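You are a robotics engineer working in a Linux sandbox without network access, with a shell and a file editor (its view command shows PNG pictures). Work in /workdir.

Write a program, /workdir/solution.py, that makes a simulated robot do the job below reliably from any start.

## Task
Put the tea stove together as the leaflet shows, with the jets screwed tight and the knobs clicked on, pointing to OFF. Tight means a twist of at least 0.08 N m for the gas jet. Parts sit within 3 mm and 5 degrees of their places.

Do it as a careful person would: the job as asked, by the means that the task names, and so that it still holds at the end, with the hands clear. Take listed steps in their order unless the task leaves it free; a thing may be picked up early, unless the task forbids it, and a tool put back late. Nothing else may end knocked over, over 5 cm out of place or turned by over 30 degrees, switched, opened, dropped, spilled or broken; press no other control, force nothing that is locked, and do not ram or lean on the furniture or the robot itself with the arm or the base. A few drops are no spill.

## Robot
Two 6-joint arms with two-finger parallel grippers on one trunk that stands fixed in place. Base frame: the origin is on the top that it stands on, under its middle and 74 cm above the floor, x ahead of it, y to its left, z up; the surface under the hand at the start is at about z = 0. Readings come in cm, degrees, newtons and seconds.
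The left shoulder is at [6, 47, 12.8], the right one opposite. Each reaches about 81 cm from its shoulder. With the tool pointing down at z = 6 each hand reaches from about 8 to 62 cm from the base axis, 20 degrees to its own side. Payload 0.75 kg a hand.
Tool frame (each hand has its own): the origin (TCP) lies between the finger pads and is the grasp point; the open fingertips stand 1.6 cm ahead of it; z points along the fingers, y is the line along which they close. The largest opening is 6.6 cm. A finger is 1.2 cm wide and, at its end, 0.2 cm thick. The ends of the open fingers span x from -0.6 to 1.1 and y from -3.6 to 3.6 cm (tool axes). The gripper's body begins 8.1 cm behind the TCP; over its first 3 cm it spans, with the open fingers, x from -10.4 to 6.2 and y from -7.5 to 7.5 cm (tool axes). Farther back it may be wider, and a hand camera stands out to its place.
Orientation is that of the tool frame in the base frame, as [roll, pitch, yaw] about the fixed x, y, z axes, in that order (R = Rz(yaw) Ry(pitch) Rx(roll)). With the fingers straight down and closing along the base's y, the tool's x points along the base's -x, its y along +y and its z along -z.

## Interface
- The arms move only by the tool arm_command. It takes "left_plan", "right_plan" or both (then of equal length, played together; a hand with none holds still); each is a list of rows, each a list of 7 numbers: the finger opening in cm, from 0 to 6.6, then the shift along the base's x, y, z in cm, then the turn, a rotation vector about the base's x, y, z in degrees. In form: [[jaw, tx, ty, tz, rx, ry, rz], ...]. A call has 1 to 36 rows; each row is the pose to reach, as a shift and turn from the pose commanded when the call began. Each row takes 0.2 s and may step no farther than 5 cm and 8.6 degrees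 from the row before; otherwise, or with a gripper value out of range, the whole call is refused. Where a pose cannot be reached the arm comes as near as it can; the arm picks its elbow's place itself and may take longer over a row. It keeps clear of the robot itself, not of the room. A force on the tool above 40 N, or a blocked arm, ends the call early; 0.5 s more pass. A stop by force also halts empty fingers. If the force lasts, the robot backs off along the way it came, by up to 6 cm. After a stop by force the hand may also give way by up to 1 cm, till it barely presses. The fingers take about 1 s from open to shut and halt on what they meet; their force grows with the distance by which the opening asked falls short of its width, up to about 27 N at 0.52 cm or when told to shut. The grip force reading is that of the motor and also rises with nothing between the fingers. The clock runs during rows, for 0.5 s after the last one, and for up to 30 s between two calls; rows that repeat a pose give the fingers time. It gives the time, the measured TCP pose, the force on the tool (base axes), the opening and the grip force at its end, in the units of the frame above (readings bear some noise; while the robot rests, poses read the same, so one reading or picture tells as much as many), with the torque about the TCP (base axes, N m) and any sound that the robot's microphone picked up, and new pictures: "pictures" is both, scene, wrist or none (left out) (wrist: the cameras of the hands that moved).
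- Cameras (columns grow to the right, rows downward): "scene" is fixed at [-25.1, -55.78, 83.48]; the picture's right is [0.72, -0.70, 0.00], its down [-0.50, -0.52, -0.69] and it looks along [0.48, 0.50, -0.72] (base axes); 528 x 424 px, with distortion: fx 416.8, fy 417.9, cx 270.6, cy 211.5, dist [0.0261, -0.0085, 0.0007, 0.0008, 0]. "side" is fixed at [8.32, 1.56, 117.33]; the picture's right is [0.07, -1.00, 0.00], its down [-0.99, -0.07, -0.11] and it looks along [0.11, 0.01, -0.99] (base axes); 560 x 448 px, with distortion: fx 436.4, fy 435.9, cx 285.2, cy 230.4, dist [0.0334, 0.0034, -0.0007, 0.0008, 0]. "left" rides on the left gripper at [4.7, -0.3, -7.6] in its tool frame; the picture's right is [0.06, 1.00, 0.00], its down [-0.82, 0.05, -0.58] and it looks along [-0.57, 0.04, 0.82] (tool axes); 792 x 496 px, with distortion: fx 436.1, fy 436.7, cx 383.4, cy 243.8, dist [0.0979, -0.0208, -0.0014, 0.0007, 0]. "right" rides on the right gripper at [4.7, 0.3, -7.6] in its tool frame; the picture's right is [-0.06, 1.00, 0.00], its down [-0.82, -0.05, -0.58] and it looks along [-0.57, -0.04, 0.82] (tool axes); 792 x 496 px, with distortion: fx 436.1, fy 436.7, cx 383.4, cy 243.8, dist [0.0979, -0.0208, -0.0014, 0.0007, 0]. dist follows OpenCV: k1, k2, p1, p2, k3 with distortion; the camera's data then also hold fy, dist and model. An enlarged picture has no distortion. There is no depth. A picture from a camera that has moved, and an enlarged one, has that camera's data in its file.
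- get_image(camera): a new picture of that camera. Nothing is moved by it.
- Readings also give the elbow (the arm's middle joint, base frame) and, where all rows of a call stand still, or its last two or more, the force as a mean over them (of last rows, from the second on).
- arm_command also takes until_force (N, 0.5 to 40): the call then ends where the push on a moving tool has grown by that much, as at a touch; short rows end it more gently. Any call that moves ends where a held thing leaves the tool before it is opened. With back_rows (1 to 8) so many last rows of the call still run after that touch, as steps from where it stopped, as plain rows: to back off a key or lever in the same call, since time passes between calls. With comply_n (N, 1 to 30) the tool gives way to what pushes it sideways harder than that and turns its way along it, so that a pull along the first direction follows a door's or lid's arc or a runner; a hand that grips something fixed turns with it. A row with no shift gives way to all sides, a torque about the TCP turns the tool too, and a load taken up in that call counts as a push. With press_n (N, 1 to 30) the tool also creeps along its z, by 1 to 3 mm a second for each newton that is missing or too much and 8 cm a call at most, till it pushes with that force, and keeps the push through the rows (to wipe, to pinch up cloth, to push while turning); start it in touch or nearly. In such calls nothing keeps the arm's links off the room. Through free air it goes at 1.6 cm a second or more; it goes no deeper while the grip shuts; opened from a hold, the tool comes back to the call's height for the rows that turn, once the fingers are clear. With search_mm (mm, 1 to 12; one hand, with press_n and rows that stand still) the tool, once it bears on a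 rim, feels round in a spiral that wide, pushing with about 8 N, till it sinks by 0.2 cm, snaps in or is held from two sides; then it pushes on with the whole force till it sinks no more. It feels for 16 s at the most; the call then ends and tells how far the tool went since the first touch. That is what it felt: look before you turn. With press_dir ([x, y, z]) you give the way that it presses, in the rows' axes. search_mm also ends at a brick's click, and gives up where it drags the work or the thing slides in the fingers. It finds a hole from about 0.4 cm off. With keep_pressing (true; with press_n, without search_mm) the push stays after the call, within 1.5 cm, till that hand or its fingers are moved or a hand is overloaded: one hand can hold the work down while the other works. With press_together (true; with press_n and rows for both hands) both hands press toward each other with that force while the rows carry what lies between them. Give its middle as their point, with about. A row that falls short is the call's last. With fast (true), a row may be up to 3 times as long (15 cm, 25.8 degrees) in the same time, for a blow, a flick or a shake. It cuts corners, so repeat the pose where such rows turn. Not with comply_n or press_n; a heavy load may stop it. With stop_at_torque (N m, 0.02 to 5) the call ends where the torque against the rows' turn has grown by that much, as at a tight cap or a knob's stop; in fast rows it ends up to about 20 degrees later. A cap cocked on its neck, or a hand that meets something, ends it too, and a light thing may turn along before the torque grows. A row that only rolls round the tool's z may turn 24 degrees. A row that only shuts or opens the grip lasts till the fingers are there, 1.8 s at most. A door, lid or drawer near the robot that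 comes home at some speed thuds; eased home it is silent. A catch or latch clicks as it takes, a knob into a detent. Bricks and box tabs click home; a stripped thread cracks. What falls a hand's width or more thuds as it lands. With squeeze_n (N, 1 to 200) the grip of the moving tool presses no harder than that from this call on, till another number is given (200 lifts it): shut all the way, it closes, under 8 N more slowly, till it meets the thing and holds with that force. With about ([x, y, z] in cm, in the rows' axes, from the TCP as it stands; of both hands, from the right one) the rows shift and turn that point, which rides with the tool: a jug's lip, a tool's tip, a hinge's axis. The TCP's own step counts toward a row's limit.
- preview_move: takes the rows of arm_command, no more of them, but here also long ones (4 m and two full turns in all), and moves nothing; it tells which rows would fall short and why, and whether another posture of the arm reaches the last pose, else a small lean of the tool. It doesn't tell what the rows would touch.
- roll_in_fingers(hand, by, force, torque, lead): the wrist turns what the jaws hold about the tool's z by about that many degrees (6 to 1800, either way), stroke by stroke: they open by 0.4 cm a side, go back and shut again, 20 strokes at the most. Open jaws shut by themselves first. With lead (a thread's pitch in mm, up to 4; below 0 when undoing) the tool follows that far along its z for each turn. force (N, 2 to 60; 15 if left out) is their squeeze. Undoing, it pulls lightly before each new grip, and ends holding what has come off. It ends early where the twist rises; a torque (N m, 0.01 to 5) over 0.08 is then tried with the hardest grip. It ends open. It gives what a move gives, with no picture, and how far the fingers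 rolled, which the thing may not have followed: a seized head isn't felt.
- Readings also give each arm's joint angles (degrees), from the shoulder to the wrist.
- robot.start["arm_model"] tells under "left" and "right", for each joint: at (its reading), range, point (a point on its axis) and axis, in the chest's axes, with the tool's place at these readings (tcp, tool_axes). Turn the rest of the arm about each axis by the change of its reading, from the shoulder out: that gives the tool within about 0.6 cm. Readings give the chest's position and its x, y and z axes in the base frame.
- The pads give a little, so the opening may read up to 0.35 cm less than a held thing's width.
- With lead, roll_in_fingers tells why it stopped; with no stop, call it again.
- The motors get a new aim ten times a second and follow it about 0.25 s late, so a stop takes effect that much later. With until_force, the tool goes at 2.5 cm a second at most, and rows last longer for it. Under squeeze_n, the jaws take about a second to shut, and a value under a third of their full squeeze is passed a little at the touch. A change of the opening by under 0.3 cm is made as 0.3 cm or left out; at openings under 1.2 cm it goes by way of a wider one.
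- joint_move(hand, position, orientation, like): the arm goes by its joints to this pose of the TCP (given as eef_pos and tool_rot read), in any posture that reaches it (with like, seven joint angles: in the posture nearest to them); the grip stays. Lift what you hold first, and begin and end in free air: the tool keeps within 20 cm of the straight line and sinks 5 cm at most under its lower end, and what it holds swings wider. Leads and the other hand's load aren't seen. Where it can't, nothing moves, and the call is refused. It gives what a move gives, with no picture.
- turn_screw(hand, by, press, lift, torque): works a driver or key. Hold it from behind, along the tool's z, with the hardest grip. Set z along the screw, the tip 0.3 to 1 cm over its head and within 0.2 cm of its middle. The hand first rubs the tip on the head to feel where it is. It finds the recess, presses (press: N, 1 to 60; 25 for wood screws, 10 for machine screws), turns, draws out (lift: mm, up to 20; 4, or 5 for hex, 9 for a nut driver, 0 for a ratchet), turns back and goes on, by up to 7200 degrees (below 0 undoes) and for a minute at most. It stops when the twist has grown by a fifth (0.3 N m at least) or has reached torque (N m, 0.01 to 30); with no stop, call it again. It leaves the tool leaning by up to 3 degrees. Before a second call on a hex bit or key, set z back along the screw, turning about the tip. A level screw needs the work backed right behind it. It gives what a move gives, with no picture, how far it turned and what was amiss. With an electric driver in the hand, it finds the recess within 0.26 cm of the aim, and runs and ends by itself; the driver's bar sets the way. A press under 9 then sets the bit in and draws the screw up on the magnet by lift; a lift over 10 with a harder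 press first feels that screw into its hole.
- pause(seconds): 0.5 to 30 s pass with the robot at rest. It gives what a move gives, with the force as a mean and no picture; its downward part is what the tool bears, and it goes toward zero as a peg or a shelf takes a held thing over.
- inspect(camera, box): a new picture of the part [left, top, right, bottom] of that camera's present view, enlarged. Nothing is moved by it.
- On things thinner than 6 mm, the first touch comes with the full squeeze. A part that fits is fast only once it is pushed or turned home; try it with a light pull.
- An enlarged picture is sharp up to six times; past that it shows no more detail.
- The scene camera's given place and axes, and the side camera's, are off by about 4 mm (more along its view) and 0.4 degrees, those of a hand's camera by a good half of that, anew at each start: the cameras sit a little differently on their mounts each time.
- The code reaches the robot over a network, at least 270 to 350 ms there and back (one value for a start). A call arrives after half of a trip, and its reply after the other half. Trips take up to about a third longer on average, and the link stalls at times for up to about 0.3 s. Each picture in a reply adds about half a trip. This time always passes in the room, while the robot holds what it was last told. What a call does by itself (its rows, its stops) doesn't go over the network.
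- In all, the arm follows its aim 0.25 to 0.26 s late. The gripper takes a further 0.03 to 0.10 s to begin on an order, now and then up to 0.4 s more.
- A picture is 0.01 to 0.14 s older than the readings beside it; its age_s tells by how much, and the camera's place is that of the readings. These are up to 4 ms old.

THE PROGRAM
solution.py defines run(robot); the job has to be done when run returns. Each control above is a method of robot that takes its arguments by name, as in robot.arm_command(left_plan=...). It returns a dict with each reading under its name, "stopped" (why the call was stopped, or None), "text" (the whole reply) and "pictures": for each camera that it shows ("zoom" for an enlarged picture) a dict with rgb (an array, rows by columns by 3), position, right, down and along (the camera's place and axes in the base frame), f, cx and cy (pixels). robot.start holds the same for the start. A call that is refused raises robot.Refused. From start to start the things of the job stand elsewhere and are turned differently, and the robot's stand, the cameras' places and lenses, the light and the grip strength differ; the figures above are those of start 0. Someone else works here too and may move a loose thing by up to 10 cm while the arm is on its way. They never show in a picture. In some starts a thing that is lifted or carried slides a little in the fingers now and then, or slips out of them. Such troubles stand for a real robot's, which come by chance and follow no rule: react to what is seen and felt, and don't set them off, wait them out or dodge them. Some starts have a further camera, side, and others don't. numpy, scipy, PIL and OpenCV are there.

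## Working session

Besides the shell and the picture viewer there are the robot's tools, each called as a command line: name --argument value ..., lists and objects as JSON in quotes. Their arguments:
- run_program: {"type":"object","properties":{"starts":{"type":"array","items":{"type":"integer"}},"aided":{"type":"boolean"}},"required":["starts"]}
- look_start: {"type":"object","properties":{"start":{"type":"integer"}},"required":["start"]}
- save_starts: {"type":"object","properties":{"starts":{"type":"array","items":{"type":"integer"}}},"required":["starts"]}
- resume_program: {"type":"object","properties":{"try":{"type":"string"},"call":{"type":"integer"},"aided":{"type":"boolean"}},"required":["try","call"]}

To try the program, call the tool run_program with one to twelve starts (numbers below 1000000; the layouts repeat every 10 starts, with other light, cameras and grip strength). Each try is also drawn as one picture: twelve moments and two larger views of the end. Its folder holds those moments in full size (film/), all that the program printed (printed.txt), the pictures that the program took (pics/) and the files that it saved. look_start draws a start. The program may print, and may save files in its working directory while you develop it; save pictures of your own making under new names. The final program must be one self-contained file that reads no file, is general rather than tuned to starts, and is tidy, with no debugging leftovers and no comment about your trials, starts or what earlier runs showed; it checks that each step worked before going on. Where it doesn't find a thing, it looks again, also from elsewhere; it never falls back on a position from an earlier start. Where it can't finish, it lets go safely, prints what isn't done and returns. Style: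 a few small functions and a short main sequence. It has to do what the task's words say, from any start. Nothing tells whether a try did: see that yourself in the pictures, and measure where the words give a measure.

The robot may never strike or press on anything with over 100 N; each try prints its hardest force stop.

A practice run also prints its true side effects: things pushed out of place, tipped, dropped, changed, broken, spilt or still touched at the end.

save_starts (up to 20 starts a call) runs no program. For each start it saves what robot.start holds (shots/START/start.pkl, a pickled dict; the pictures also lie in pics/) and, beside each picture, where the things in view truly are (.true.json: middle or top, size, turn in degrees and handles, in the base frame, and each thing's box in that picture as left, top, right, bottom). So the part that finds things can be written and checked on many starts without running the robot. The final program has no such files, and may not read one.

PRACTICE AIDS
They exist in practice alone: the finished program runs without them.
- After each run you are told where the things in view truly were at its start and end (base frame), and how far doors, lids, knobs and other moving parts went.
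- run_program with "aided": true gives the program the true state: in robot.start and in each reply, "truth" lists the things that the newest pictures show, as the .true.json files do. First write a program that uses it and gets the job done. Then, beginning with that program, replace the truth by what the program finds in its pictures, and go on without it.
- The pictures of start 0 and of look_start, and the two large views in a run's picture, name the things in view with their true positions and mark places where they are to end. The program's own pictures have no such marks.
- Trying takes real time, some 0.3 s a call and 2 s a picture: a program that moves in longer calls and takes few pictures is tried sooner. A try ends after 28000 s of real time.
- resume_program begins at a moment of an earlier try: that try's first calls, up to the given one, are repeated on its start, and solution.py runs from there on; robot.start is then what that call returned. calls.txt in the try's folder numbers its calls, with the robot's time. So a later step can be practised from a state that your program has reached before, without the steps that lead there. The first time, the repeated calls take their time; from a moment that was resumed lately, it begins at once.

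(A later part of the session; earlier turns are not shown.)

```bash
cd /workdir; cat src/1*.py src/2*.py src/3*.py
```

```text
"""Put the tea stove together, step by step as its leaflet shows.

Everything is located by fitting the outlines of simple 3-D shapes to the edges in pictures.
Each arm first learns its true kinematics by looking at the stove. Each part is then picked up,
measured in the fingers, steered to its seat under the hand camera, and checked there.
Lengths are in cm and angles in degrees; a pose is a 4 x 4 matrix in the base frame.
"""
import copy
import itertools
from contextlib import suppress
from dataclasses import dataclass

import cv2
import numpy as np
from numpy.linalg import inv, norm
from scipy.optimize import least_squares
from scipy.spatial.transform import Rotation


class Trouble(Exception):
    """A step did not work."""


# ---------------------------------------------------------------- geometry

DOWN = np.array([0, 0, -1.0])


def pose(shift=(0, 0, 0), turn=(0, 0, 0)):
    """The pose with this position and rotation vector."""
    result = np.eye(4)
    result[:3, :3] = cv2.Rodrigues(np.radians(np.array(turn, float)))[0]
    result[:3, 3] = shift
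    return result


def flat(x, y, z=0.0, yaw=0.0):
    return pose((x, y, z), (0, 0, yaw))


def moved(frame, points):
    return np.asarray(points) @ frame[:3, :3].T + frame[:3, 3]


def turn_of(frame):
    return Rotation.from_matrix(frame[:3, :3]).as_rotvec(degrees=True)


def gap(start, goal):
    """Shift and turn, in base axes, that lead from one pose to another."""
    return np.r_[goal[:3, 3] - start[:3, 3], turn_of(goal @ inv(start))]


def shifted(frame, step):
    """The pose after a shift and a turn about its own origin, both in base axes."""
    result = pose(turn=step[3:] if len(step) > 3 else (0, 0, 0)) @ frame
    result[:3, 3] = frame[:3, 3] + step[:3]
    return result


def raised(frame, height):
    return pose((0, 0, height)) @ frame


def apart(first, second):
    """The level distance between two poses."""
    return norm(first[:2, 3] - second[:2, 3])


def heading(vector):
    return np.degrees(np.arctan2(vector[1], vector[0]))


def tilt_of(frame):
    return np.degrees(np.arccos(np.clip(frame[2, 2], -1, 1)))


def wrapped(angle, period=360):
    return (angle + period / 2) % period - period / 2


def hand_pose(place, yaw, lean=0.0):
    """Fingers down, with the camera looking towards yaw; lean swings the fingers that way too."""
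    return flat(*place, yaw) @ pose(turn=(0, 180 - lean, 0))


def box(xs, ys, zs):
    return np.array(list(itertools.product(xs, ys, zs)), float)


def lathe(*profile, at=(0, 0), sides=48):
    """Points of a solid of revolution, from (radius, height) pairs."""
    a = np.linspace(0, 2 * np.pi, sides, endpoint=False)
    return np.vstack([np.c_[at[0] + r * np.cos(a), at[1] + r * np.sin(a), np.full(sides, z)]
                      for r, z in profile])


# ---------------------------------------------------------------- shapes
# A shape is a list of convex pieces (points, contrast, solid). Contrast names what the inside
# has more of than the outside. Solid pieces merge into one outline; the others are markings.

CONTRASTS = {"dark": (-.33, -.33, -.33), "light": (.33, .33, .33), "red": (1, -1, 0),
             "brass": (.5, .5, -1), "any": (0, 0, 0)}
TOP, PLATE = 5.0, 5.52  # heights of the stove's top and of its drip plates
BURNERS = {"large": (2.4, 8.5), "small": (2.4, -8.5)}
SPINDLES = {"large": (-7.6, 14), "small": (-7.6, -14)}
FINGERTIP = 1.68


def stove_shape():
    pieces = [(box((-10.04, 10.04), (-17.06, 17.06), (TOP - .22, TOP - .03)), "any", False)]
    for size, side in (("large", 1), ("small", -1)):
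        burner, spindle = BURNERS[size], SPINDLES[size]
        pieces += [
            (lathe((6.12, TOP), (6.12, TOP + .2), (5.83, PLATE), at=burner), "dark", False),
            (lathe((2.35, PLATE + .51), at=burner), "light", False),
            (lathe((.29, PLATE), (.29, PLATE + .6), (.17, PLATE + .8), at=burner, sides=16), "brass", False),
            (lathe((.28, TOP), (.28, TOP + 1.1), (.18, TOP + 1.2), at=spindle, sides=16), "brass", False),
            (box((-5.5, -4.5), (12.8 * side, 15.2 * side), [TOP + .02]), "red", False),
            (box((-8.7, -7.3), (5 * side, 10 * side), [TOP + .02]), "light", False)]
    return pieces


def support_shape():
    ring = lathe((6.25, 0), (6.25, .8), (7, 0), (7, .8)).reshape(4, 48, 3)
    pieces = [np.roll(ring, -k, axis=1)[:, :3].reshape(-1, 3) for k in range(0, 48, 2)]
    for turn in range(0, 360, 90):
        pieces += [moved(flat(0, 0, 0, turn), box(xs, (-.36, .36), (low, 6.58)))
                   for xs, low in (((6.33, 6.97), .1), ((3.33, 6.9), 5.3))]
    return [(points, "dark", True) for points in pieces]


def fingers(opening):
    """The shape of the fingers in the tool's frame."""
    y = opening / 2 - .05
    hull = np.vstack([box((-.15, .9), (y, y + .25), [1.7]), box((-2.7, 2.3), (y + .3, y + 2.7), [-4.5])])
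    slide = box((-2, 2.3), (y + 2, y + 4.3), (-4.2, -6))
    return [(points * (1, side, 1), "dark", True) for points in (hull, slide) for side in (1, -1)]


def hand_points(opening):
    """Points over the fingers and the camera's line of sight, and over the rail, camera and housings."""
    hull, _, slide, _ = (points for points, _, _ in fingers(opening))
    finger = np.vstack([*np.linspace(*np.split(hull, 2), 6), slide[::2]])
    body = [box((-2, 2), np.linspace(-7.7, 7.7, 9), [-7.1]), box([5.2], (-1, 1), [-7.2]), box([6.3], (-1, 1), [-8.4]),
            box((-10.4, -8), (-2.3, 0, 2.3), [-9.5]), box([-11.5], (-2.3, 2.3), (-12, -14)),
            box((-4, 4), (-3, 3), (-12, -16, -21))]
    return np.vstack([finger, finger * (1, -1, 1), np.linspace((1.5, 0, -2.5), (4, 0, -6.5), 4)]), np.vstack(body)


def lowest(shape, frame):
    return min(moved(frame, points)[:, 2].min() for points, _, _ in shape)


STOVE = stove_shape()
STOVE_BODY = [(box((-10.9, 10.1), (-17.1, 17.1), (0, TOP + .3)), "any", True)]


# ---------------------------------------------------------------- parts

@dataclass(eq=False)
class Kind:
    """A kind of part, in a frame with its origin at the foot and z up."""
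    name: str
    shape: list
    bulk: list     # upright cylinders (x, y, top, radius) that contain it
    cue: tuple     # to spot it: a map, its ring there, a ring round that, and the height at which it shows
    turns: int     # how often it looks the same in a full turn
    width: float   # between the fingers
    entry: float   # how deep it goes into its seat
    seating: list  # tool poses in which it can be put into its seat
    carrying: list  # further tool poses, for moving it about the table

    @property
    def points(self):
        return np.vstack([points for points, _, solid in self.shape if solid])

    def span(self, hold):
        """How wide it is between the fingers; a lying jet can be taken by its ends too."""
        return self.points[:, 2].max() if abs(hold[2, 1]) > .7 else self.width

    def opening(self, hold=np.eye(4)):
        return min(self.span(hold) + 1.5, 6.6)

    @property
    def spins(self):
        return np.array([flat(0, 0, 0, 360 * k / self.turns) for k in range(self.turns)])


@dataclass(eq=False)
class Part:
    kind: Kind
    pose: np.ndarray
    quality: float = 1.0

    @property
    def middle(self):
        points = self.kind.points
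        return moved(self.pose, (points.min(axis=0) + points.max(axis=0)) / 2)


def grasps(point, depth, leans, yaws=(0,), ahead=.3):
    """Tool poses with a point between the pads, depth behind the fingertips."""
    return [hand_pose(point, yaw, lean) @ pose((-ahead, 0, depth - FINGERTIP + .005 * -abs(lean)))
            for lean in leans for yaw in yaws]


def lying(x, y, yaw):
    """The pose of a jet that lies on its side, with its tip towards yaw."""
    return flat(x, y, .8, yaw) @ pose((-1.15, 0, 0), (0, 90, 0))


def round_kind(name, shape, radius, top, cue, entry, hold, depth):
    return Kind(name, shape, [(0, 0, top, radius)], cue, 24, 2 * radius, entry,
                grasps((0, 0, hold), depth, (0, 12, 24)), grasps((0, 0, hold), depth, (-20, 35, 45)))


def crown_kind(size, r, depth):
    shape = [(lathe((1.56, 0), (1.68, .12), (1.68, .8)), "brass", True),
             (lathe((r - .08, .8), (r, .88), (r, 1.9), (r - .1, 2)), "brass", True), (lathe((1.24, 2)), "any", False)]
    return round_kind(size + " flame crown", shape, r, 2, ("brass", 1.3, r, r + 1, r + 2, 1.6), .8, 1.35, depth)


def cap_kind(size, r):
    shape = [(lathe((1, 0), (1.14, .6), sides=16), "dark", True), (lathe((r, .6), (r, 1.5), (r - .45, 1.8)), "dark", True)]
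    return round_kind(size + " burner cap", shape, r, 1.8, ("dark", 0, r - .2, r + 1, r + 2, 1.1), .6, 1.1, .5)


JET = Kind("gas jet", [(lathe((.73, 0), (.8, .07), (.8, 2), (.37, 2.31), sides=24), "brass", True)],
           [(0, 0, 2.3, 1), (0, 0, .8, 1)], ("brass", 0, .8, 1.9, 2.7, .8), 24, 1.6, .75,
           grasps((0, 0, 1.55), .7, (0, 4), ahead=.05),
           grasps((0, 0, 1.25), .6, (48, -42))
           + [inv(lying(0, 0, 0)) @ tool for tool in grasps((0, 0, .8), .5, (0, 25), range(0, 360, 90))])
CUP = round_kind("mixer cup", [(lathe((1.64, 0), (1.79, .15), (2.35, 1.3), (2.35, 2.9), (2.27, 3)), "any", True),
                               (lathe((1.86, 2.95)), "any", False), (lathe((.95, 2.13)), "any", False)],
                 2.35, 3, ("edges", .6, 2.4, 3.8, 4.8, 2.3), .5, 2, .9)
CROWNS = {"large": crown_kind("large", 2.92, .8), "small": crown_kind("small", 2.22, .55)}
CAPS = {"large": cap_kind("large", 2.8), "small": cap_kind("small", 2.15)}
SUPPORT = Kind("pan support", support_shape(),
               [(0, 0, .8, 7)] + [(r * x, r * y, 6.6, .6) for r in (3.8, 5.1, 6.4) for x, y in ((1, 0), (0, 1), (-1, 0), (0, -1))],
               ("dark", 6.3, 6.9, 7.7, 8.7, .4), 4, .72, .5,
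               grasps((-4.6, 0, 5.9), 1, (0, 15, 28)), grasps((-4.6, 0, 5.9), 1, [-15]))
KNOB = Kind("gas knob", [(lathe((1.67, 0), (1.67, 1.2)), "red", True), (box((-1.62, 1.62), (-.57, .57), (1.2, 2.58)), "red", True),
                         (box((.41, 1.64), (-.16, .16), [2.61]), "light", False)],
            [(0, 0, 2.6, 1.7)], ("red", 0, 1.5, 2.6, 3.4, 1.2), 1, 1.18, 1.2,
            grasps((0, 0, 1.9), .62, [0], (0, 180)), grasps((0, 0, 1.9), .5, (-20, 20, 35, 46), (0, 180)))
PAN = Kind("spill pan", [(box((0, 9.05), (-3.29, 3.29), (0, 1.8)), "any", True), (box((-.31, 0), (-4, 4), (0, 2.6)), "any", True),
                         (box((-2.73, -.31), (-.55, .55), (.3, 2.5)), "dark", True)],
           [(x, y, 2.6, 1.9) for x in (1, 4.5, 7.7) for y in (-2.2, 2.2)] + [(-1.5, 0, 2.6, 1.3)],
           ("dark", 0, .7, 2.2, 3, 1.6), 1, 1.1, 9.05,
           grasps((-1.7, 0, 1.5), .8, (15, 25)), grasps((-1.7, 0, 1.5), .8, (0, -15), (0, 180)))
KINDS = [SUPPORT, *CAPS.values(), *CROWNS.values(), KNOB, JET, PAN, CUP]
# ---------------------------------------------------------------- pictures

class View:
    """A picture with its camera, and a mask of what is hidden behind other things."""

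    def __init__(self, picture, camera=None):
        self.rgb = cv2.GaussianBlur(picture["rgb"].astype(np.float32), (0, 0), .8)
        self.camera = given_camera(picture) if camera is None else camera
        self.focal = np.array([picture["f"], picture.get("fy", picture["f"])])
        self.centre = np.array([picture["cx"], picture["cy"]])
        self.lens = picture.get("dist", np.zeros(5))
        self.hidden = np.zeros(self.rgb.shape[:2], np.uint8)
        self.fields = {}

    def rays(self, points):
        local = moved(inv(self.camera), points)
        return local[..., :2] / np.maximum(local[..., 2:], .5)

    def pixels(self, points):
        x, y = np.moveaxis(self.rays(points), -1, 0)
        k1, k2, p1, p2, _ = self.lens
        r2 = np.minimum(x * x + y * y, 2)
        gain = 1 + r2 * (k1 + k2 * r2)
        bend = np.stack([2 * p1 * x * y + p2 * (r2 + 2 * x * x), p1 * (r2 + 2 * y * y) + 2 * p2 * x * y], -1)
        return (np.stack([x * gain, y * gain], -1) + np.clip(bend, -.02, .02)) * self.focal + self.centre

    def covered(self, pixels, mask):
        """Which pixels lie in the mask or outside the picture."""
        u, v = np.moveaxis(np.rint(pixels).astype(int), -1, 0)
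        rows, columns = mask.shape
        outside = (u < 3) | (v < 3) | (u > columns - 4) | (v > rows - 4)
        return outside | (mask[np.clip(v, 0, rows - 1), np.clip(u, 0, columns - 1)] > 0)

    def outline(self, points, spacing):
        """Evenly spaced points round the outline of a convex piece, and the outline's direction."""
        rays = self.rays(points).astype(np.float32)
        order = cv2.convexHull(rays, returnPoints=False)[:, 0]
        after = np.roll(order, -1)
        lengths = norm(rays[after] - rays[order], axis=1) * self.focal[0] + 1e-9
        ends = np.cumsum(lengths)
        count = int(np.clip(ends[-1] / spacing, 10, 500))
        marks = (np.arange(count) + .5) / count * ends[-1]
        k = np.searchsorted(ends, marks)
        sides = points[after[k]] - points[order[k]]
        return points[after[k]] - sides * ((ends[k] - marks) / lengths[k])[:, None], sides

    def paint(self, mask, points, margin=0):
        rays = self.rays(points).astype(np.float32)
        hull = points[cv2.convexHull(rays, returnPoints=False)[:, 0]]
        dense = np.linspace(hull, np.roll(hull, -1, 0), 1 if len(points) > 30 else 12, False, axis=1)
        polygon = np.rint(np.clip(self.pixels(dense.reshape(-1, 3)), -2e4, 2e4)).astype(np.int32)
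        cv2.fillPoly(mask, [polygon], 1)
        if margin:
            cv2.polylines(mask, [polygon], True, 1, 2 * margin)

    def without(self, things, margin=4):
        """A copy of the view in which these (shape, pose) pairs hide what lies behind them."""
        view = copy.copy(self)
        view.hidden, view.fields = self.hidden.copy(), {}
        for shape, frame in things:
            for points, _, solid in shape:
                if solid and moved(inv(self.camera) @ frame, points)[:, 2].max() > 1:
                    view.paint(view.hidden, moved(frame, points), margin)
        return view

    def edge_points(self, shape, frame, spacing=6):
        """Where a shape's edges should show: points, pixels, outward normals, contrasts, and the share in sight."""
        body = np.zeros_like(self.hidden)
        found = []
        for points, contrast, solid in shape:
            points = moved(frame, points)
            if solid:
                self.paint(body, points)
            rim, sides = self.outline(points, spacing)
            found.append(np.c_[rim, sides, np.tile([*CONTRASTS[contrast], solid], (len(rim), 1))])
        rim, sides, contrasts, solid = np.split(np.vstack(found), [3, 6, 9], axis=1)
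        pixels = self.pixels(rim)
        along = self.pixels(rim + 1e-3 * sides) - pixels
        normals = along[:, ::-1] * (1, -1) / (norm(along, axis=1, keepdims=True) + 1e-12)
        inner = (solid[:, 0] > 0) & ~self.covered(pixels + 2.5 * normals, 1 - body)
        keep = ~inner & ~self.covered(pixels, self.hidden) & (moved(inv(self.camera), rim)[:, 2] > 1)
        return rim[keep], pixels[keep], normals[keep], contrasts[keep], keep.sum() / max(1, (~inner).sum())

    def sample(self, pixels):
        return cv2.remap(self.rgb, pixels.astype(np.float32), None, cv2.INTER_LINEAR,
                         borderMode=cv2.BORDER_REPLICATE)

    def nearest_edges(self, pixels, normals, contrasts, reach):
        """For each edge point, the best fitting edge along its normal, and a weight for it."""
        steps = np.arange(-reach - 1.5, reach + 1.6, .5)
        lines = pixels[:, None] + normals[:, None] * steps[:, None]
        sideways = 1.5 * normals[:, None, ::-1] * (1, -1)
        profile = (self.sample(lines - sideways) + self.sample(lines) + self.sample(lines + sideways)) / 3
        drop = profile[:, :-4] - profile[:, 4:]
        strength = np.where(contrasts.any(axis=1)[:, None], np.einsum("nsc,nc->ns", drop, contrasts),
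                            norm(drop, axis=2) / 1.7)
        before, here, after, steps = strength[:, :-2], strength[:, 1:-1], strength[:, 2:], steps[3:-3]
        score = ((here >= before) & (here > after)) * np.sqrt(np.maximum(here, 0)) * np.exp(-.5 * (steps / reach) ** 2)
        best = np.arange(len(pixels)), score.argmax(axis=1)
        curve = np.minimum((before - 2 * here + after)[best], -1e-6)
        offsets = steps[best[1]] + .25 * np.clip((before - after)[best] / curve, -1, 1)
        return pixels + normals * offsets[:, None], np.clip((here[best] - 2) / 5, 0, 1) * (score[best] > 0)

    def slopes(self, contrast, reach):
        """The directions in which a contrast grows, as near unit vectors at edges, with a border of reach."""
        if (contrast, reach) not in self.fields:
            blur = np.clip(reach / 25, 1.2, 2.5)
            smooth = cv2.GaussianBlur(self.rgb @ np.float32(contrast if any(contrast) else CONTRASTS["light"]), (0, 0), blur)
            field = np.dstack([cv2.Scharr(smooth, -1, 1, 0), cv2.Scharr(smooth, -1, 0, 1)]) / 32
            field[cv2.dilate(self.hidden, np.ones((7, 7))) > 0] = 0
            field /= norm(field, axis=2, keepdims=True) + 3 / blur
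            self.fields[contrast, reach] = np.pad(field, ((reach, reach), (reach, reach), (0, 0)))
        return self.fields[contrast, reach]

    def on_level(self, points, height):
        """Where the rays from the camera through these points meet a level plane."""
        eye = self.camera[:3, 3]
        return eye + (points - eye) * (height - eye[2]) / (points[..., 2:] - eye[2])

    def from_above(self, middle, reach, cell):
        """The square of a level plane round middle, redrawn as a view from far above."""
        steps = np.arange(-reach, reach + cell / 2, cell)
        grid = np.dstack([*np.meshgrid(steps, -steps), np.zeros((len(steps),) * 2)]) + middle
        pixels = self.pixels(grid)
        picture = {"rgb": self.sample(pixels), "f": 1e3 / cell, "cx": reach / cell, "cy": reach / cell}
        view = View(picture, pose(np.add(middle, (0, 0, 1e3)), (180, 0, 0)))
        view.hidden[self.covered(pixels, self.hidden) | ((grid - self.camera[:3, 3]) @ self.camera[:3, 2] < 1)] = 1
        return view, grid


def given_camera(picture):
    axes = np.array([picture["right"], picture["down"], picture["along"]]).T
    return pose(picture["position"], Rotation.from_matrix(axes).as_rotvec(degrees=True))


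class Fit:
    """The pose near a guess at which a shape's outline lies on the edges in a view.

    spread says how far it may shift and turn, in the axes of pivot (by default its own);
    reaches say how far to look for edges, in pixels, round by round.
    share tells how much of the outline is in sight, count how many points that makes, quality
    how much of that lies on edges; weight is the inverse covariance.
    """

    def __init__(self, view, shape, guess, spread, reaches=(12, 8, 5, 3, 2), pivot=None):
        pivot = guess if pivot is None else pivot
        prior = np.diag(1 / np.maximum(spread, 1e-4) ** 2)
        self.pose, self.quality, self.closeness, self.count, self.weight = guess, 0.0, 0.0, 0, prior
        change = np.zeros(6)

        def placed(values):
            return pivot @ pose(values[:3], values[3:]) @ inv(pivot) @ guess

        def misses(values):
            return ((view.pixels(moved(placed(values), rim)) - edges) * normals).sum(axis=1)

        for reach in reaches:
            rim, pixels, normals, contrasts, self.share = view.edge_points(shape, self.pose)
            if len(rim) < 6:
                self.quality, self.closeness, self.count = 0.0, 0.0, 0
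                return
            rim = moved(inv(self.pose), rim)
            edges, trust = view.nearest_edges(pixels, normals, contrasts, reach)
            miss = misses(change)
            slope = np.array([misses(change + 1e-3 * axis) - miss for axis in np.eye(6)]).T * 1e3
            for scale in np.maximum(np.array([.7, .4, .3, .2, .2]) * reach, .8):
                weights = trust / (1 + (miss / scale) ** 2) ** 2 / scale ** 2
                self.weight = slope.T @ (slope * weights[:, None]) + prior
                step = -np.linalg.solve(self.weight, slope.T @ (weights * miss) + prior @ change)
                change, miss = change + step, miss + slope @ step
            self.pose, self.count = placed(change), len(miss)
            self.quality = float(np.mean(trust * (abs(miss) < 1.5)))
            self.closeness = float(np.mean(trust / (1 + miss ** 2)))


def slid(view, shape, guess, reach):
    """How well the guess can be laid on the edges by a shift of up to reach pixels, and the pose then."""
    _, pixels, normals, contrasts, _ = view.edge_points(shape, guess, 5 if reach < 30 else 9)
    size = 2 * reach + 1
    score = np.zeros((size, size), np.float32)
    for contrast in np.unique(contrasts, axis=0):
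        field = view.slopes(tuple(contrast), reach)
        these = (contrasts == contrast).all(axis=1)
        for (u, v), normal in zip(np.rint(pixels[these]).astype(int), normals[these].astype(np.float32)):
            match = -field[v:v + size, u:u + size] @ normal
            match = np.maximum(match, 0) if contrast.any() else abs(match)
            score += match * match * match
    if not score.any():
        return 0, guess
    down, right = np.array(np.unravel_index(score.argmax(), score.shape)) - reach
    depth = (guess[:3, 3] - view.camera[:3, 3]) @ view.camera[:3, 2]
    shift = view.camera[:3, :2] @ (np.array([right, down]) / view.focal * depth)
    return score.max() / (len(pixels) + 5), shifted(guess, shift)


def find_stove(view):
    """The best fit of the stove in a view."""
    above, _ = view.from_above((38, 0, TOP + .3), 45, .25)
    fits = []
    for yaw in sorted(range(-24, 25, 4), key=abs):
        guess = slid(above, STOVE, flat(38, 0, 0, yaw), 100)[1]
        fits.append(Fit(view, STOVE, guess, (2, 2, .5, .4, .4, 4), (6, 4, 3, 2, 2)))
        if fits[-1].quality > .7:
            break
    return max(fits, key=lambda fit: fit.quality * min(fit.count, 100))


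def cue_maps(above):
    """For a view of the table from above: how red, brassy, dark and rich in edges each spot is."""
    seen = above.hidden == 0
    red, green, blue = np.moveaxis(above.rgb + 10, 2, 0)
    bright = (red + green + blue) / 3
    coarse = np.where(seen, bright, np.percentile(bright[seen], 60))[::4, ::4]
    table = cv2.resize(cv2.medianBlur(np.clip(coarse, 0, 255).astype(np.uint8), 21), bright.shape).astype(np.float32)
    redness, yellowness = (red - green) / (red + green), (green - blue) / (green + blue)
    maps = {"red": (redness - np.median(redness[seen]) - .1 - np.maximum(yellowness - .25, 0)) / .15,
            "brass": (yellowness - np.median(yellowness[seen]) - .1) / .15,
            "dark": (.65 - bright / table) / .2,
            "edges": (abs(cv2.Laplacian(np.log(bright), -1)) - .005) / .03}
    maps = {name: np.clip(values, 0, 1).astype(np.float32) for name, values in maps.items()}
    maps["dark"] *= 1 - np.maximum(maps["red"], maps["brass"])
    return maps


def ring_mean(values, seen, inner, outer, cell):
    """The mean of a map over the seen part of a ring round each cell, and the share that is seen."""
    n = int(outer / cell) + 1
    radius = np.hypot(*np.mgrid[-n:n + 1, -n:n + 1]) * cell
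    kernel = ((radius >= inner) & (radius <= outer)).astype(np.float32)
    share = cv2.filter2D(seen.astype(np.float32), -1, kernel / kernel.sum())
    return cv2.filter2D(values * seen, -1, kernel / kernel.sum()) / np.maximum(share, 1e-3), share


def fit_resting(view, kind, guess, reaches, level=0):
    """Fit a part that rests on a level surface, from a guess that may lie above or below it."""
    middle = Part(kind, guess).middle
    guess = shifted(guess, view.on_level(middle, middle[2] - lowest(kind.shape, guess) + level) - middle)
    return Fit(view, kind.shape, guess, (1, 1, .15, .3, .3, 10), reaches, flat(*Part(kind, guess).middle))


def fit_again(view, part):
    """Fit a part near where it was last seen."""
    shape = part.kind.shape
    level = lowest(shape, part.pose)
    return fit_resting(view, part.kind, slid(view, shape, part.pose, 45)[1], (14, 9, 5, 3, 2), level * (level > 1))


def reversed_jet(frame):
    return frame @ pose((0, 0, 2.3), (180, 0, 0))


def fit_spotted(view, kind, x, y):
    """Fit a part on the table, near the place where its cue showed, however it is turned."""
    if kind is JET:
        guesses = [lying(x, y, yaw) for yaw in range(0, 180, 15)] + [flat(x, y)]
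    elif kind is PAN:
        guesses = [flat(x, y, 0, yaw) @ flat(1.5, 0) for yaw in range(0, 360, 6)]
    else:
        guesses = [flat(x, y, 0, yaw) for yaw in range(0, 360 // kind.turns, 6 if kind is SUPPORT else 15)]
    reach = int(view.focal[0] / norm(view.camera[:3, 3] - (x, y, 0)) * .8) + 1
    ranked = sorted((slid(view, kind.shape, guess, reach) for guess in guesses), key=lambda pair: -pair[0])
    guesses = [guess for _, guess in ranked[:3]]
    if kind is JET:
        guesses += [reversed_jet(guess) for guess in guesses]
    return max((fit_resting(view, kind, guess, (5, 3, 2, 2)) for guess in guesses), key=lambda fit: fit.closeness)


def spot_parts(view, kinds):
    """The parts that rest on the table in plain sight."""
    ahead = view.camera[:3, 3] + 20 * view.camera[:3, 2]
    above, grid = view.from_above((*ahead[:2], 1.2), 34, .2)
    if (above.hidden == 0).sum() < 500:
        return []
    maps, found = cue_maps(above), []
    for kind in kinds:
        name, *rings, height = kind.cue
        seen = above.without([(part.kind.shape, part.pose) for part in found if part.quality > .85]).hidden == 0
        inside, share = ring_mean(maps[name], seen, *rings[:2], .2)
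        score = (inside - ring_mean(maps[name], seen, *rings[2:], .2)[0]) * (share > .55)
        for _ in range(4):
            peak = np.unravel_index(score.argmax(), score.shape)
            if score[peak] < .25:
                break
            score[norm(grid - grid[peak], axis=2) < 2.2] = 0
            fit = fit_spotted(view, kind, *view.on_level(grid[peak], height)[:2])
            if fit.quality > .66 and fit.share > .6 and abs(lowest(kind.shape, fit.pose)) < .5:
                found.append(Part(kind, fit.pose, fit.quality * fit.share ** .5))
    return found
```

```bash
cd /workdir; cat src/4*.py src/5*.py
```

```text
# ---------------------------------------------------------------- arms

WRIST = 20  # from the wrist's axes to the tool


class Arm:
    """One arm. Poses going in and out are true ones: the readings, corrected by calibration."""

    JOINTS = [0, 1, 3, 4, 5, 6]
    ROLL_STIFFNESS, ROLL_FRICTION = .12, .04  # of the last joint, in N m a degree and in N m
    ERROR_SPREAD = np.array([4] * 6 + [.25] * 3 + [.3] * 3 + [1] * 3 + [1] * 3)

    def __init__(self, robot, name):
        self.robot, self.name, self.side = robot, name, 1 if name == "left" else -1
        start, model = robot.start, robot.start["arm_model"][name]
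        self.home, self.limits, points, axes = (np.array(model[key], float)[self.JOINTS]
                                                for key in ("at", "range", "point", "axis"))
        self.points, self.axes = points + start["chest position"], axes / norm(axes, axis=1, keepdims=True)
        self.home_tool = pose(np.add(model["tcp"], start["chest position"]),
                              Rotation.from_matrix(np.array(model["tool_axes"]).T).as_rotvec(degrees=True))
        self.shoulder = self.points[1]
        self.errors, self.sightings, self.mount = np.zeros(18), [], np.eye(4)
        self.read(start)
        self.mount = inv(self.chain(self.joints)[0]) @ given_camera(start["pictures"][name])
        self.jaw = min(self.opening, 6.6)
        self.aim, self.lead = self.joints.copy(), np.zeros(6)
        self.held, self.rest = None, hand_pose(self.shoulder + (21, 0, 17), 0)

    def chain(self, joints):
        """The tool's pose as the motors reckon it, its Jacobian, and where the joints are."""
        frame, axes, points = np.eye(4), [], []
        for axis, point, angle in zip(self.axes, self.points, joints - self.home):
            axes.append(frame[:3, :3] @ axis)
            points.append(moved(frame, point))
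            turn = pose(turn=axis * angle)
            turn[:3, 3] = point - turn[:3, :3] @ point
            frame = frame @ turn
        tool = frame @ self.home_tool
        return tool, np.c_[np.radians(np.cross(axes, tool[:3, 3] - np.array(points))), axes].T, points

    def solve(self, tool, joints):
        """The joints near the given ones that reach a pose, and by how much they miss it."""
        for _ in range(30):
            reached, jacobian, _ = self.chain(joints)
            miss = gap(reached, tool)
            if norm(miss) < 2e-3:
                break
            step = np.linalg.solve(jacobian.T @ jacobian + 1e-4 * np.eye(6), jacobian.T @ miss)
            joints = joints + step * min(1, 25 / (abs(step).max() + 1e-9))
        return joints, norm(miss)

    def true_poses(self, joints, errors=None):
        """Tool and camera, given the errors of joint zeros, camera mount and base."""
        e = self.errors if errors is None else errors
        tool = pose(e[12:15], e[15:]) @ self.chain(joints + e[:6])[0]
        return tool, tool @ self.mount @ pose(e[6:9], e[9:12])

    def joints_for(self, tool, near):
        joints, miss = self.solve(inv(pose(self.errors[12:15], self.errors[15:])) @ tool, near + self.errors[:6])
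        return joints - self.errors[:6], miss

    def read(self, reply):
        turn = Rotation.from_euler("xyz", reply[self.name + "_tool_rot"], degrees=True).as_rotvec(degrees=True)
        rough = np.array(reply[self.name + "_joint angles"], float)[self.JOINTS]
        joints, miss = self.solve(pose(reply[self.name + "_eef_pos"], turn), rough)
        self.joints = joints if miss < .01 and abs(joints - rough).max() < 1.5 else rough
        self.tool, self.camera = self.true_poses(self.joints)
        self.opening, self.force = reply[self.name + "_width"], np.array(reply[self.name + "_wrist_force"])
        self.reply = reply

    def play(self, joints):
        """How far each joint's aim has to lead the joint before friction lets it turn."""
        reach = 30.6 * np.sin(np.radians(joints[1] + 11)) + 30 * np.sin(np.radians(joints[1] + joints[2]))
        return np.array([.13, .1 + .013 * reach, .42, .19, .18, .03])

    def call(self, control, **arguments):
        try:
            self.read(control(**arguments))
        except self.robot.Refused as refusal:
            raise Trouble(f"a move of the {self.name} arm was refused: {refusal}") from refusal

    def sync(self):
        """State the aim outright. Moves are relative, and the robot shifts its own aim at a stop."""
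        tool = self.chain(self.aim)[0]
        self.call(self.robot.joint_move, hand=self.name, position=tool[:3, 3].tolist(), like=np.insert(self.aim, 2, 0).tolist(),
                  orientation=Rotation.from_matrix(tool[:3, :3]).as_euler("xyz", degrees=True).tolist())

    def send(self, aims, rest=0, **options):
        """One call that leads the motors' aims through these joint angles."""
        start = self.chain(self.aim)[0]
        rows = [[float(self.jaw), *map(float, gap(start, self.chain(aim)[0]))] for aim in aims]
        self.call(self.robot.arm_command, **{self.name + "_plan": rows + rows[-1:] * rest}, **options)
        self.aim = aims[-1]
        if self.reply["stopped"]:
            self.aim, self.lead = self.joints.copy(), np.zeros(6)
            if any(words in self.reply["stopped"] for words in ("passed its limit", "blocked", "left the tool")):
                raise Trouble(f"the {self.name} arm stopped: {self.reply['stopped']}")

    def follow(self, tools):
        """Go through these poses, one a row, taking up each joint's play where it turns back."""
        joints, aims = self.joints, []
        bias = self.aim - self.joints - self.lead
        for tool in tools:
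            before, (joints, miss) = joints, self.joints_for(tool, joints)
            if miss > .3 or joints[2] < 15:  # beyond the stretched arm
                joints = before
            self.lead = np.clip(self.lead + 4 * (joints - before), -self.play(joints), self.play(joints))
            aims.append(joints + bias + self.lead)
        for first in range(0, len(aims), 22):
            self.send(aims[first:first + 22])
        if "out of reach" in self.reply["text"]:
            self.aim = self.joints.copy()

    def line(self, goal, pace=1.5):
        step = gap(self.tool, goal)
        count = int(max(norm(step[:3]) / pace, norm(step[3:]) / 4)) + 1
        self.follow([shifted(self.tool, step * k / count) for k in range(1, count + 1)])

    def nudge(self, goal):
        """One small step to a pose, which lets a slight error of turn be."""
        step, joints, lead, aim = gap(self.tool, goal), self.joints, self.lead, self.aim
        step[3:] -= np.clip(step[3:], -.6, .6)
        self.follow([shifted(self.tool, step)])
        turned, play = self.joints - joints, self.play(joints)
        lead = lead + self.aim - aim - turned
        self.lead = np.clip(np.where((abs(turned) > .1) & (turned * lead > 0), np.sign(turned), lead), -play, play)

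    def settle(self, goal, tolerance=.08):
        self.line(goal)
        for _ in range(6):
            if (abs(gap(self.tool, goal)) * (1, 1, .5, .05, .05, .05)).max() < tolerance:
                break
            self.nudge(goal)

    def advance(self, goal, way=DOWN, force=8, snug=0.0, beyond=0.0):
        """Step along a way to a pose or beyond, until something pushes back or snaps in; tell how far is left.

        Over the last stretch, where a part is snug in its seat, the seat steers it.
        """
        left, pushes, slack = gap(self.tool, goal)[:3] @ way, [], self.aim - self.joints
        for _ in range(70):
            step = min(np.clip((left - snug) / 3, .15, .4), left + beyond)
            if step < .05:
                break
            self.nudge(shifted(self.tool, way * step) if snug and left < snug else shifted(goal, way * (step - left)))
            left = gap(self.tool, goal)[:3] @ way
            push = -self.force @ way - (np.median(pushes[-4:]) if pushes else -self.force @ way)
            if push > force or any(word in self.reply["text"] for word in ("snap", "out of reach")):
                self.send([self.joints + slack])
                break
            if len(pushes) < 2 or push < 2 and left > snug:
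                pushes.append(-self.force @ way)
                slack = self.aim - self.joints
        return gap(self.tool, goal)[:3] @ way

    def click_in(self):
        """Feel for the hole under what is held and press it home; tell whether it snapped in."""
        slack = self.aim - self.joints
        self.send([self.aim], rest=5, press_n=28, search_mm=3)
        NOTE("search", [l for l in self.reply["text"].split("\n") if not l.startswith(("left", "right", "chest", "time"))], self.force)
        snapped, self.aim = "snap" in self.reply["text"], self.joints + slack
        self.sync()
        return snapped

    def roll(self, angle, pace, **options):
        """Turn the last joint alone, by pace degrees a row."""
        self.send(np.linspace(self.aim, np.r_[self.aim[:5], angle], int(abs(angle - self.aim[5]) / pace) + 2)[1:], **options)

    def twist(self, torque):
        """Turn clockwise as far as the wrist goes; tell whether what is held stood firm against the torque."""
        while self.joints[5] > -150:
            self.roll(-155, 12, stop_at_torque=torque)
            self.roll(self.joints[5] - 1.5 * torque / self.ROLL_STIFFNESS - .5, 2)
            NOTE("twist", self.joints[5], self.joints[5] - self.aim[5])
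            if (self.joints[5] - self.aim[5]) * self.ROLL_STIFFNESS > torque + self.ROLL_FRICTION:
                return True
        return False

    def grip(self, opening):
        self.jaw = opening
        self.send([self.aim], rest=2)

    def polar(self, tool):
        """Bearing and distance from the shoulder, height, yaw against the bearing, and lean."""
        out = tool[:2, 3] - self.shoulder[:2]
        yaw = heading(tool[:2, 1]) - 90
        lean = turn_of(inv(hand_pose((0, 0, 0), yaw)) @ tool)
        return np.r_[heading(out), norm(out), tool[2, 3], wrapped(yaw - heading(out)), lean]

    def from_polar(self, values):
        bearing, distance, height, yaw = values[:4]
        place = self.shoulder[:2] + distance * flat(0, 0, 0, bearing)[:2, 0]
        return hand_pose((*place, height), bearing + yaw) @ pose(turn=values[4:])

    def arc(self, start, end):
        """Poses that lead round the shoulder from one polar pose to another, easing in and out."""
        change = end - start
        length = norm([np.radians(change[0]) * max(start[1], end[1]), change[1], change[2]])
        turn = max(abs(change[0] + change[3]), abs(change[3])) + norm(change[4:])
        count = int(max(length / 2.4, turn / 4.8)) + 2
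        ease = np.cumsum(np.minimum(1, np.minimum(np.arange(count) + 1, count - np.arange(count)) / 3))
        return [self.from_polar(start + change * share) for share in ease / ease[-1]]

    def swing(self, goal):
        self.follow(self.arc(self.polar(self.tool), self.polar(goal)))

    def strain(self, tools):
        """How awkward each of these poses is: without end where it is out of reach or at a joint's limit."""
        across, along = tools[..., :3, 1], tools[..., :3, 2]
        wrist = tools[..., :3, 3] - WRIST * along - self.shoulder
        span, out = norm(wrist, axis=-1), norm(wrist[..., :2], axis=-1)
        outward = wrist * (1, 1, 0) / out[..., None]
        slope = (np.arctan2(wrist[..., 2], out) - np.arccos(np.minimum(span / 60.6, 1)))[..., None]
        forearm = outward * np.cos(slope) - DOWN * np.sin(slope)
        hinge = np.cross(forearm, along)
        bend = (hinge * np.cross(outward, DOWN)).sum(axis=-1)
        roll = np.degrees(np.arccos(np.clip((hinge * across).sum(axis=-1) / (norm(hinge, axis=-1) + 1e-9), -1, 1)))
        able = (span < 60.1) & (out > 13) & (bend > .2) & ((forearm * along).sum(axis=-1) > -.5) & (roll < 160)
        return np.where(able, (roll / 110) ** 2 + (span / 55) ** 16 + (16 / out) ** 4 + 2 * (1 - bend) ** 2, np.inf)

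    def aimed(self, target, yaw, lean, distance):
        """The pose in which the camera looks at a target from a distance, with yaw against the bearing."""
        tool = hand_pose((0, 0, 0), heading(target[:2] - self.shoulder[:2]) + yaw, lean)
        return shifted(tool, target - moved(tool @ self.mount, np.array([0, -.22, 1]) * distance))

    def look(self, rest=1):
        self.send([self.aim], rest=rest, pictures="wrist")
        return View(self.reply["pictures"][self.name], self.camera).without([(fingers(self.opening), self.tool)], 5)

    def learn(self, stove, fit):
        """Refit the arm's errors, given one more fit of the stove made about the tool's pose."""
        camera = stove @ inv(fit.pose) @ self.camera
        spread = 4 * inv(fit.weight) + np.diag([.04] * 3 + [.08] * 3) ** 2
        self.sightings.append((self.joints, camera, np.linalg.cholesky(inv(spread)).T))

        def misses(errors):
            rows = [errors / self.ERROR_SPREAD]
            for joints, seen, whiten in self.sightings:
                tool, expected = self.true_poses(joints, errors)
                off = inv(tool) @ seen @ inv(expected) @ tool
                rows.append(whiten @ np.r_[off[:3, 3], turn_of(off)])
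            return np.concatenate(rows)

        self.errors = least_squares(misses, self.errors, loss="soft_l1", f_scale=2, x_scale=self.ERROR_SPREAD,
                                    diff_step=None, ftol=1e-4).x
        self.read(self.reply)




def sight_stove(arm, view, stove, doubt):
    """Fit the stove in a hand's view; doubt is how many degrees the hand may be off."""
    spread = np.array([.3] * 3 + [1] * 3) * doubt
    if doubt < 1:
        return Fit(view, STOVE, stove, spread, (12, 8, 5, 3, 2), arm.tool)
    fits = []
    for turn in (0, 3, -3, 6, -6):
        guess = slid(view, STOVE, shifted(stove, np.r_[0, 0, 0, 0, 0, turn]), 70)[1]
        fits.append(Fit(view, STOVE, guess, spread, (20, 14, 9, 6, 4, 3, 2), arm.tool))
        if fits[-1].quality > .8:
            break
    return max(fits, key=lambda fit: fit.quality)


def calibrate(arm, stove):
    """Learn the arm's errors from views of the stove in many postures."""
    for side, yaw, lean, distance in ((3, 0, 0, 33), (3, 70, 0, 28), (3, 0, 35, 42), (7, -70, 0, 28), (7, -50, 25, 24),
                                      (7, 0, -15, 25), (7, 50, 25, 24), (9, 0, 0, 18)):
        goal = arm.aimed(moved(stove, (0, side * arm.side, TOP)), yaw, lean, distance)
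        inward = (arm.shoulder - goal[:3, 3]) * (1, 1, 0)
        drawn = [shifted(goal, inward * share) for share in np.arange(0, .4, .03)]
        arm.swing(drawn[np.isfinite(arm.strain(np.array(drawn))).argmax()])
        fit = sight_stove(arm, arm.look(), stove, 5 if len(arm.sightings) < 3 else 1.5)
        if fit.quality > .65 and fit.count > 100:
            arm.learn(stove, fit)
    if len(arm.sightings) < 5:
        raise Trouble(f"the {arm.name} hand cannot see the stove well enough")
```

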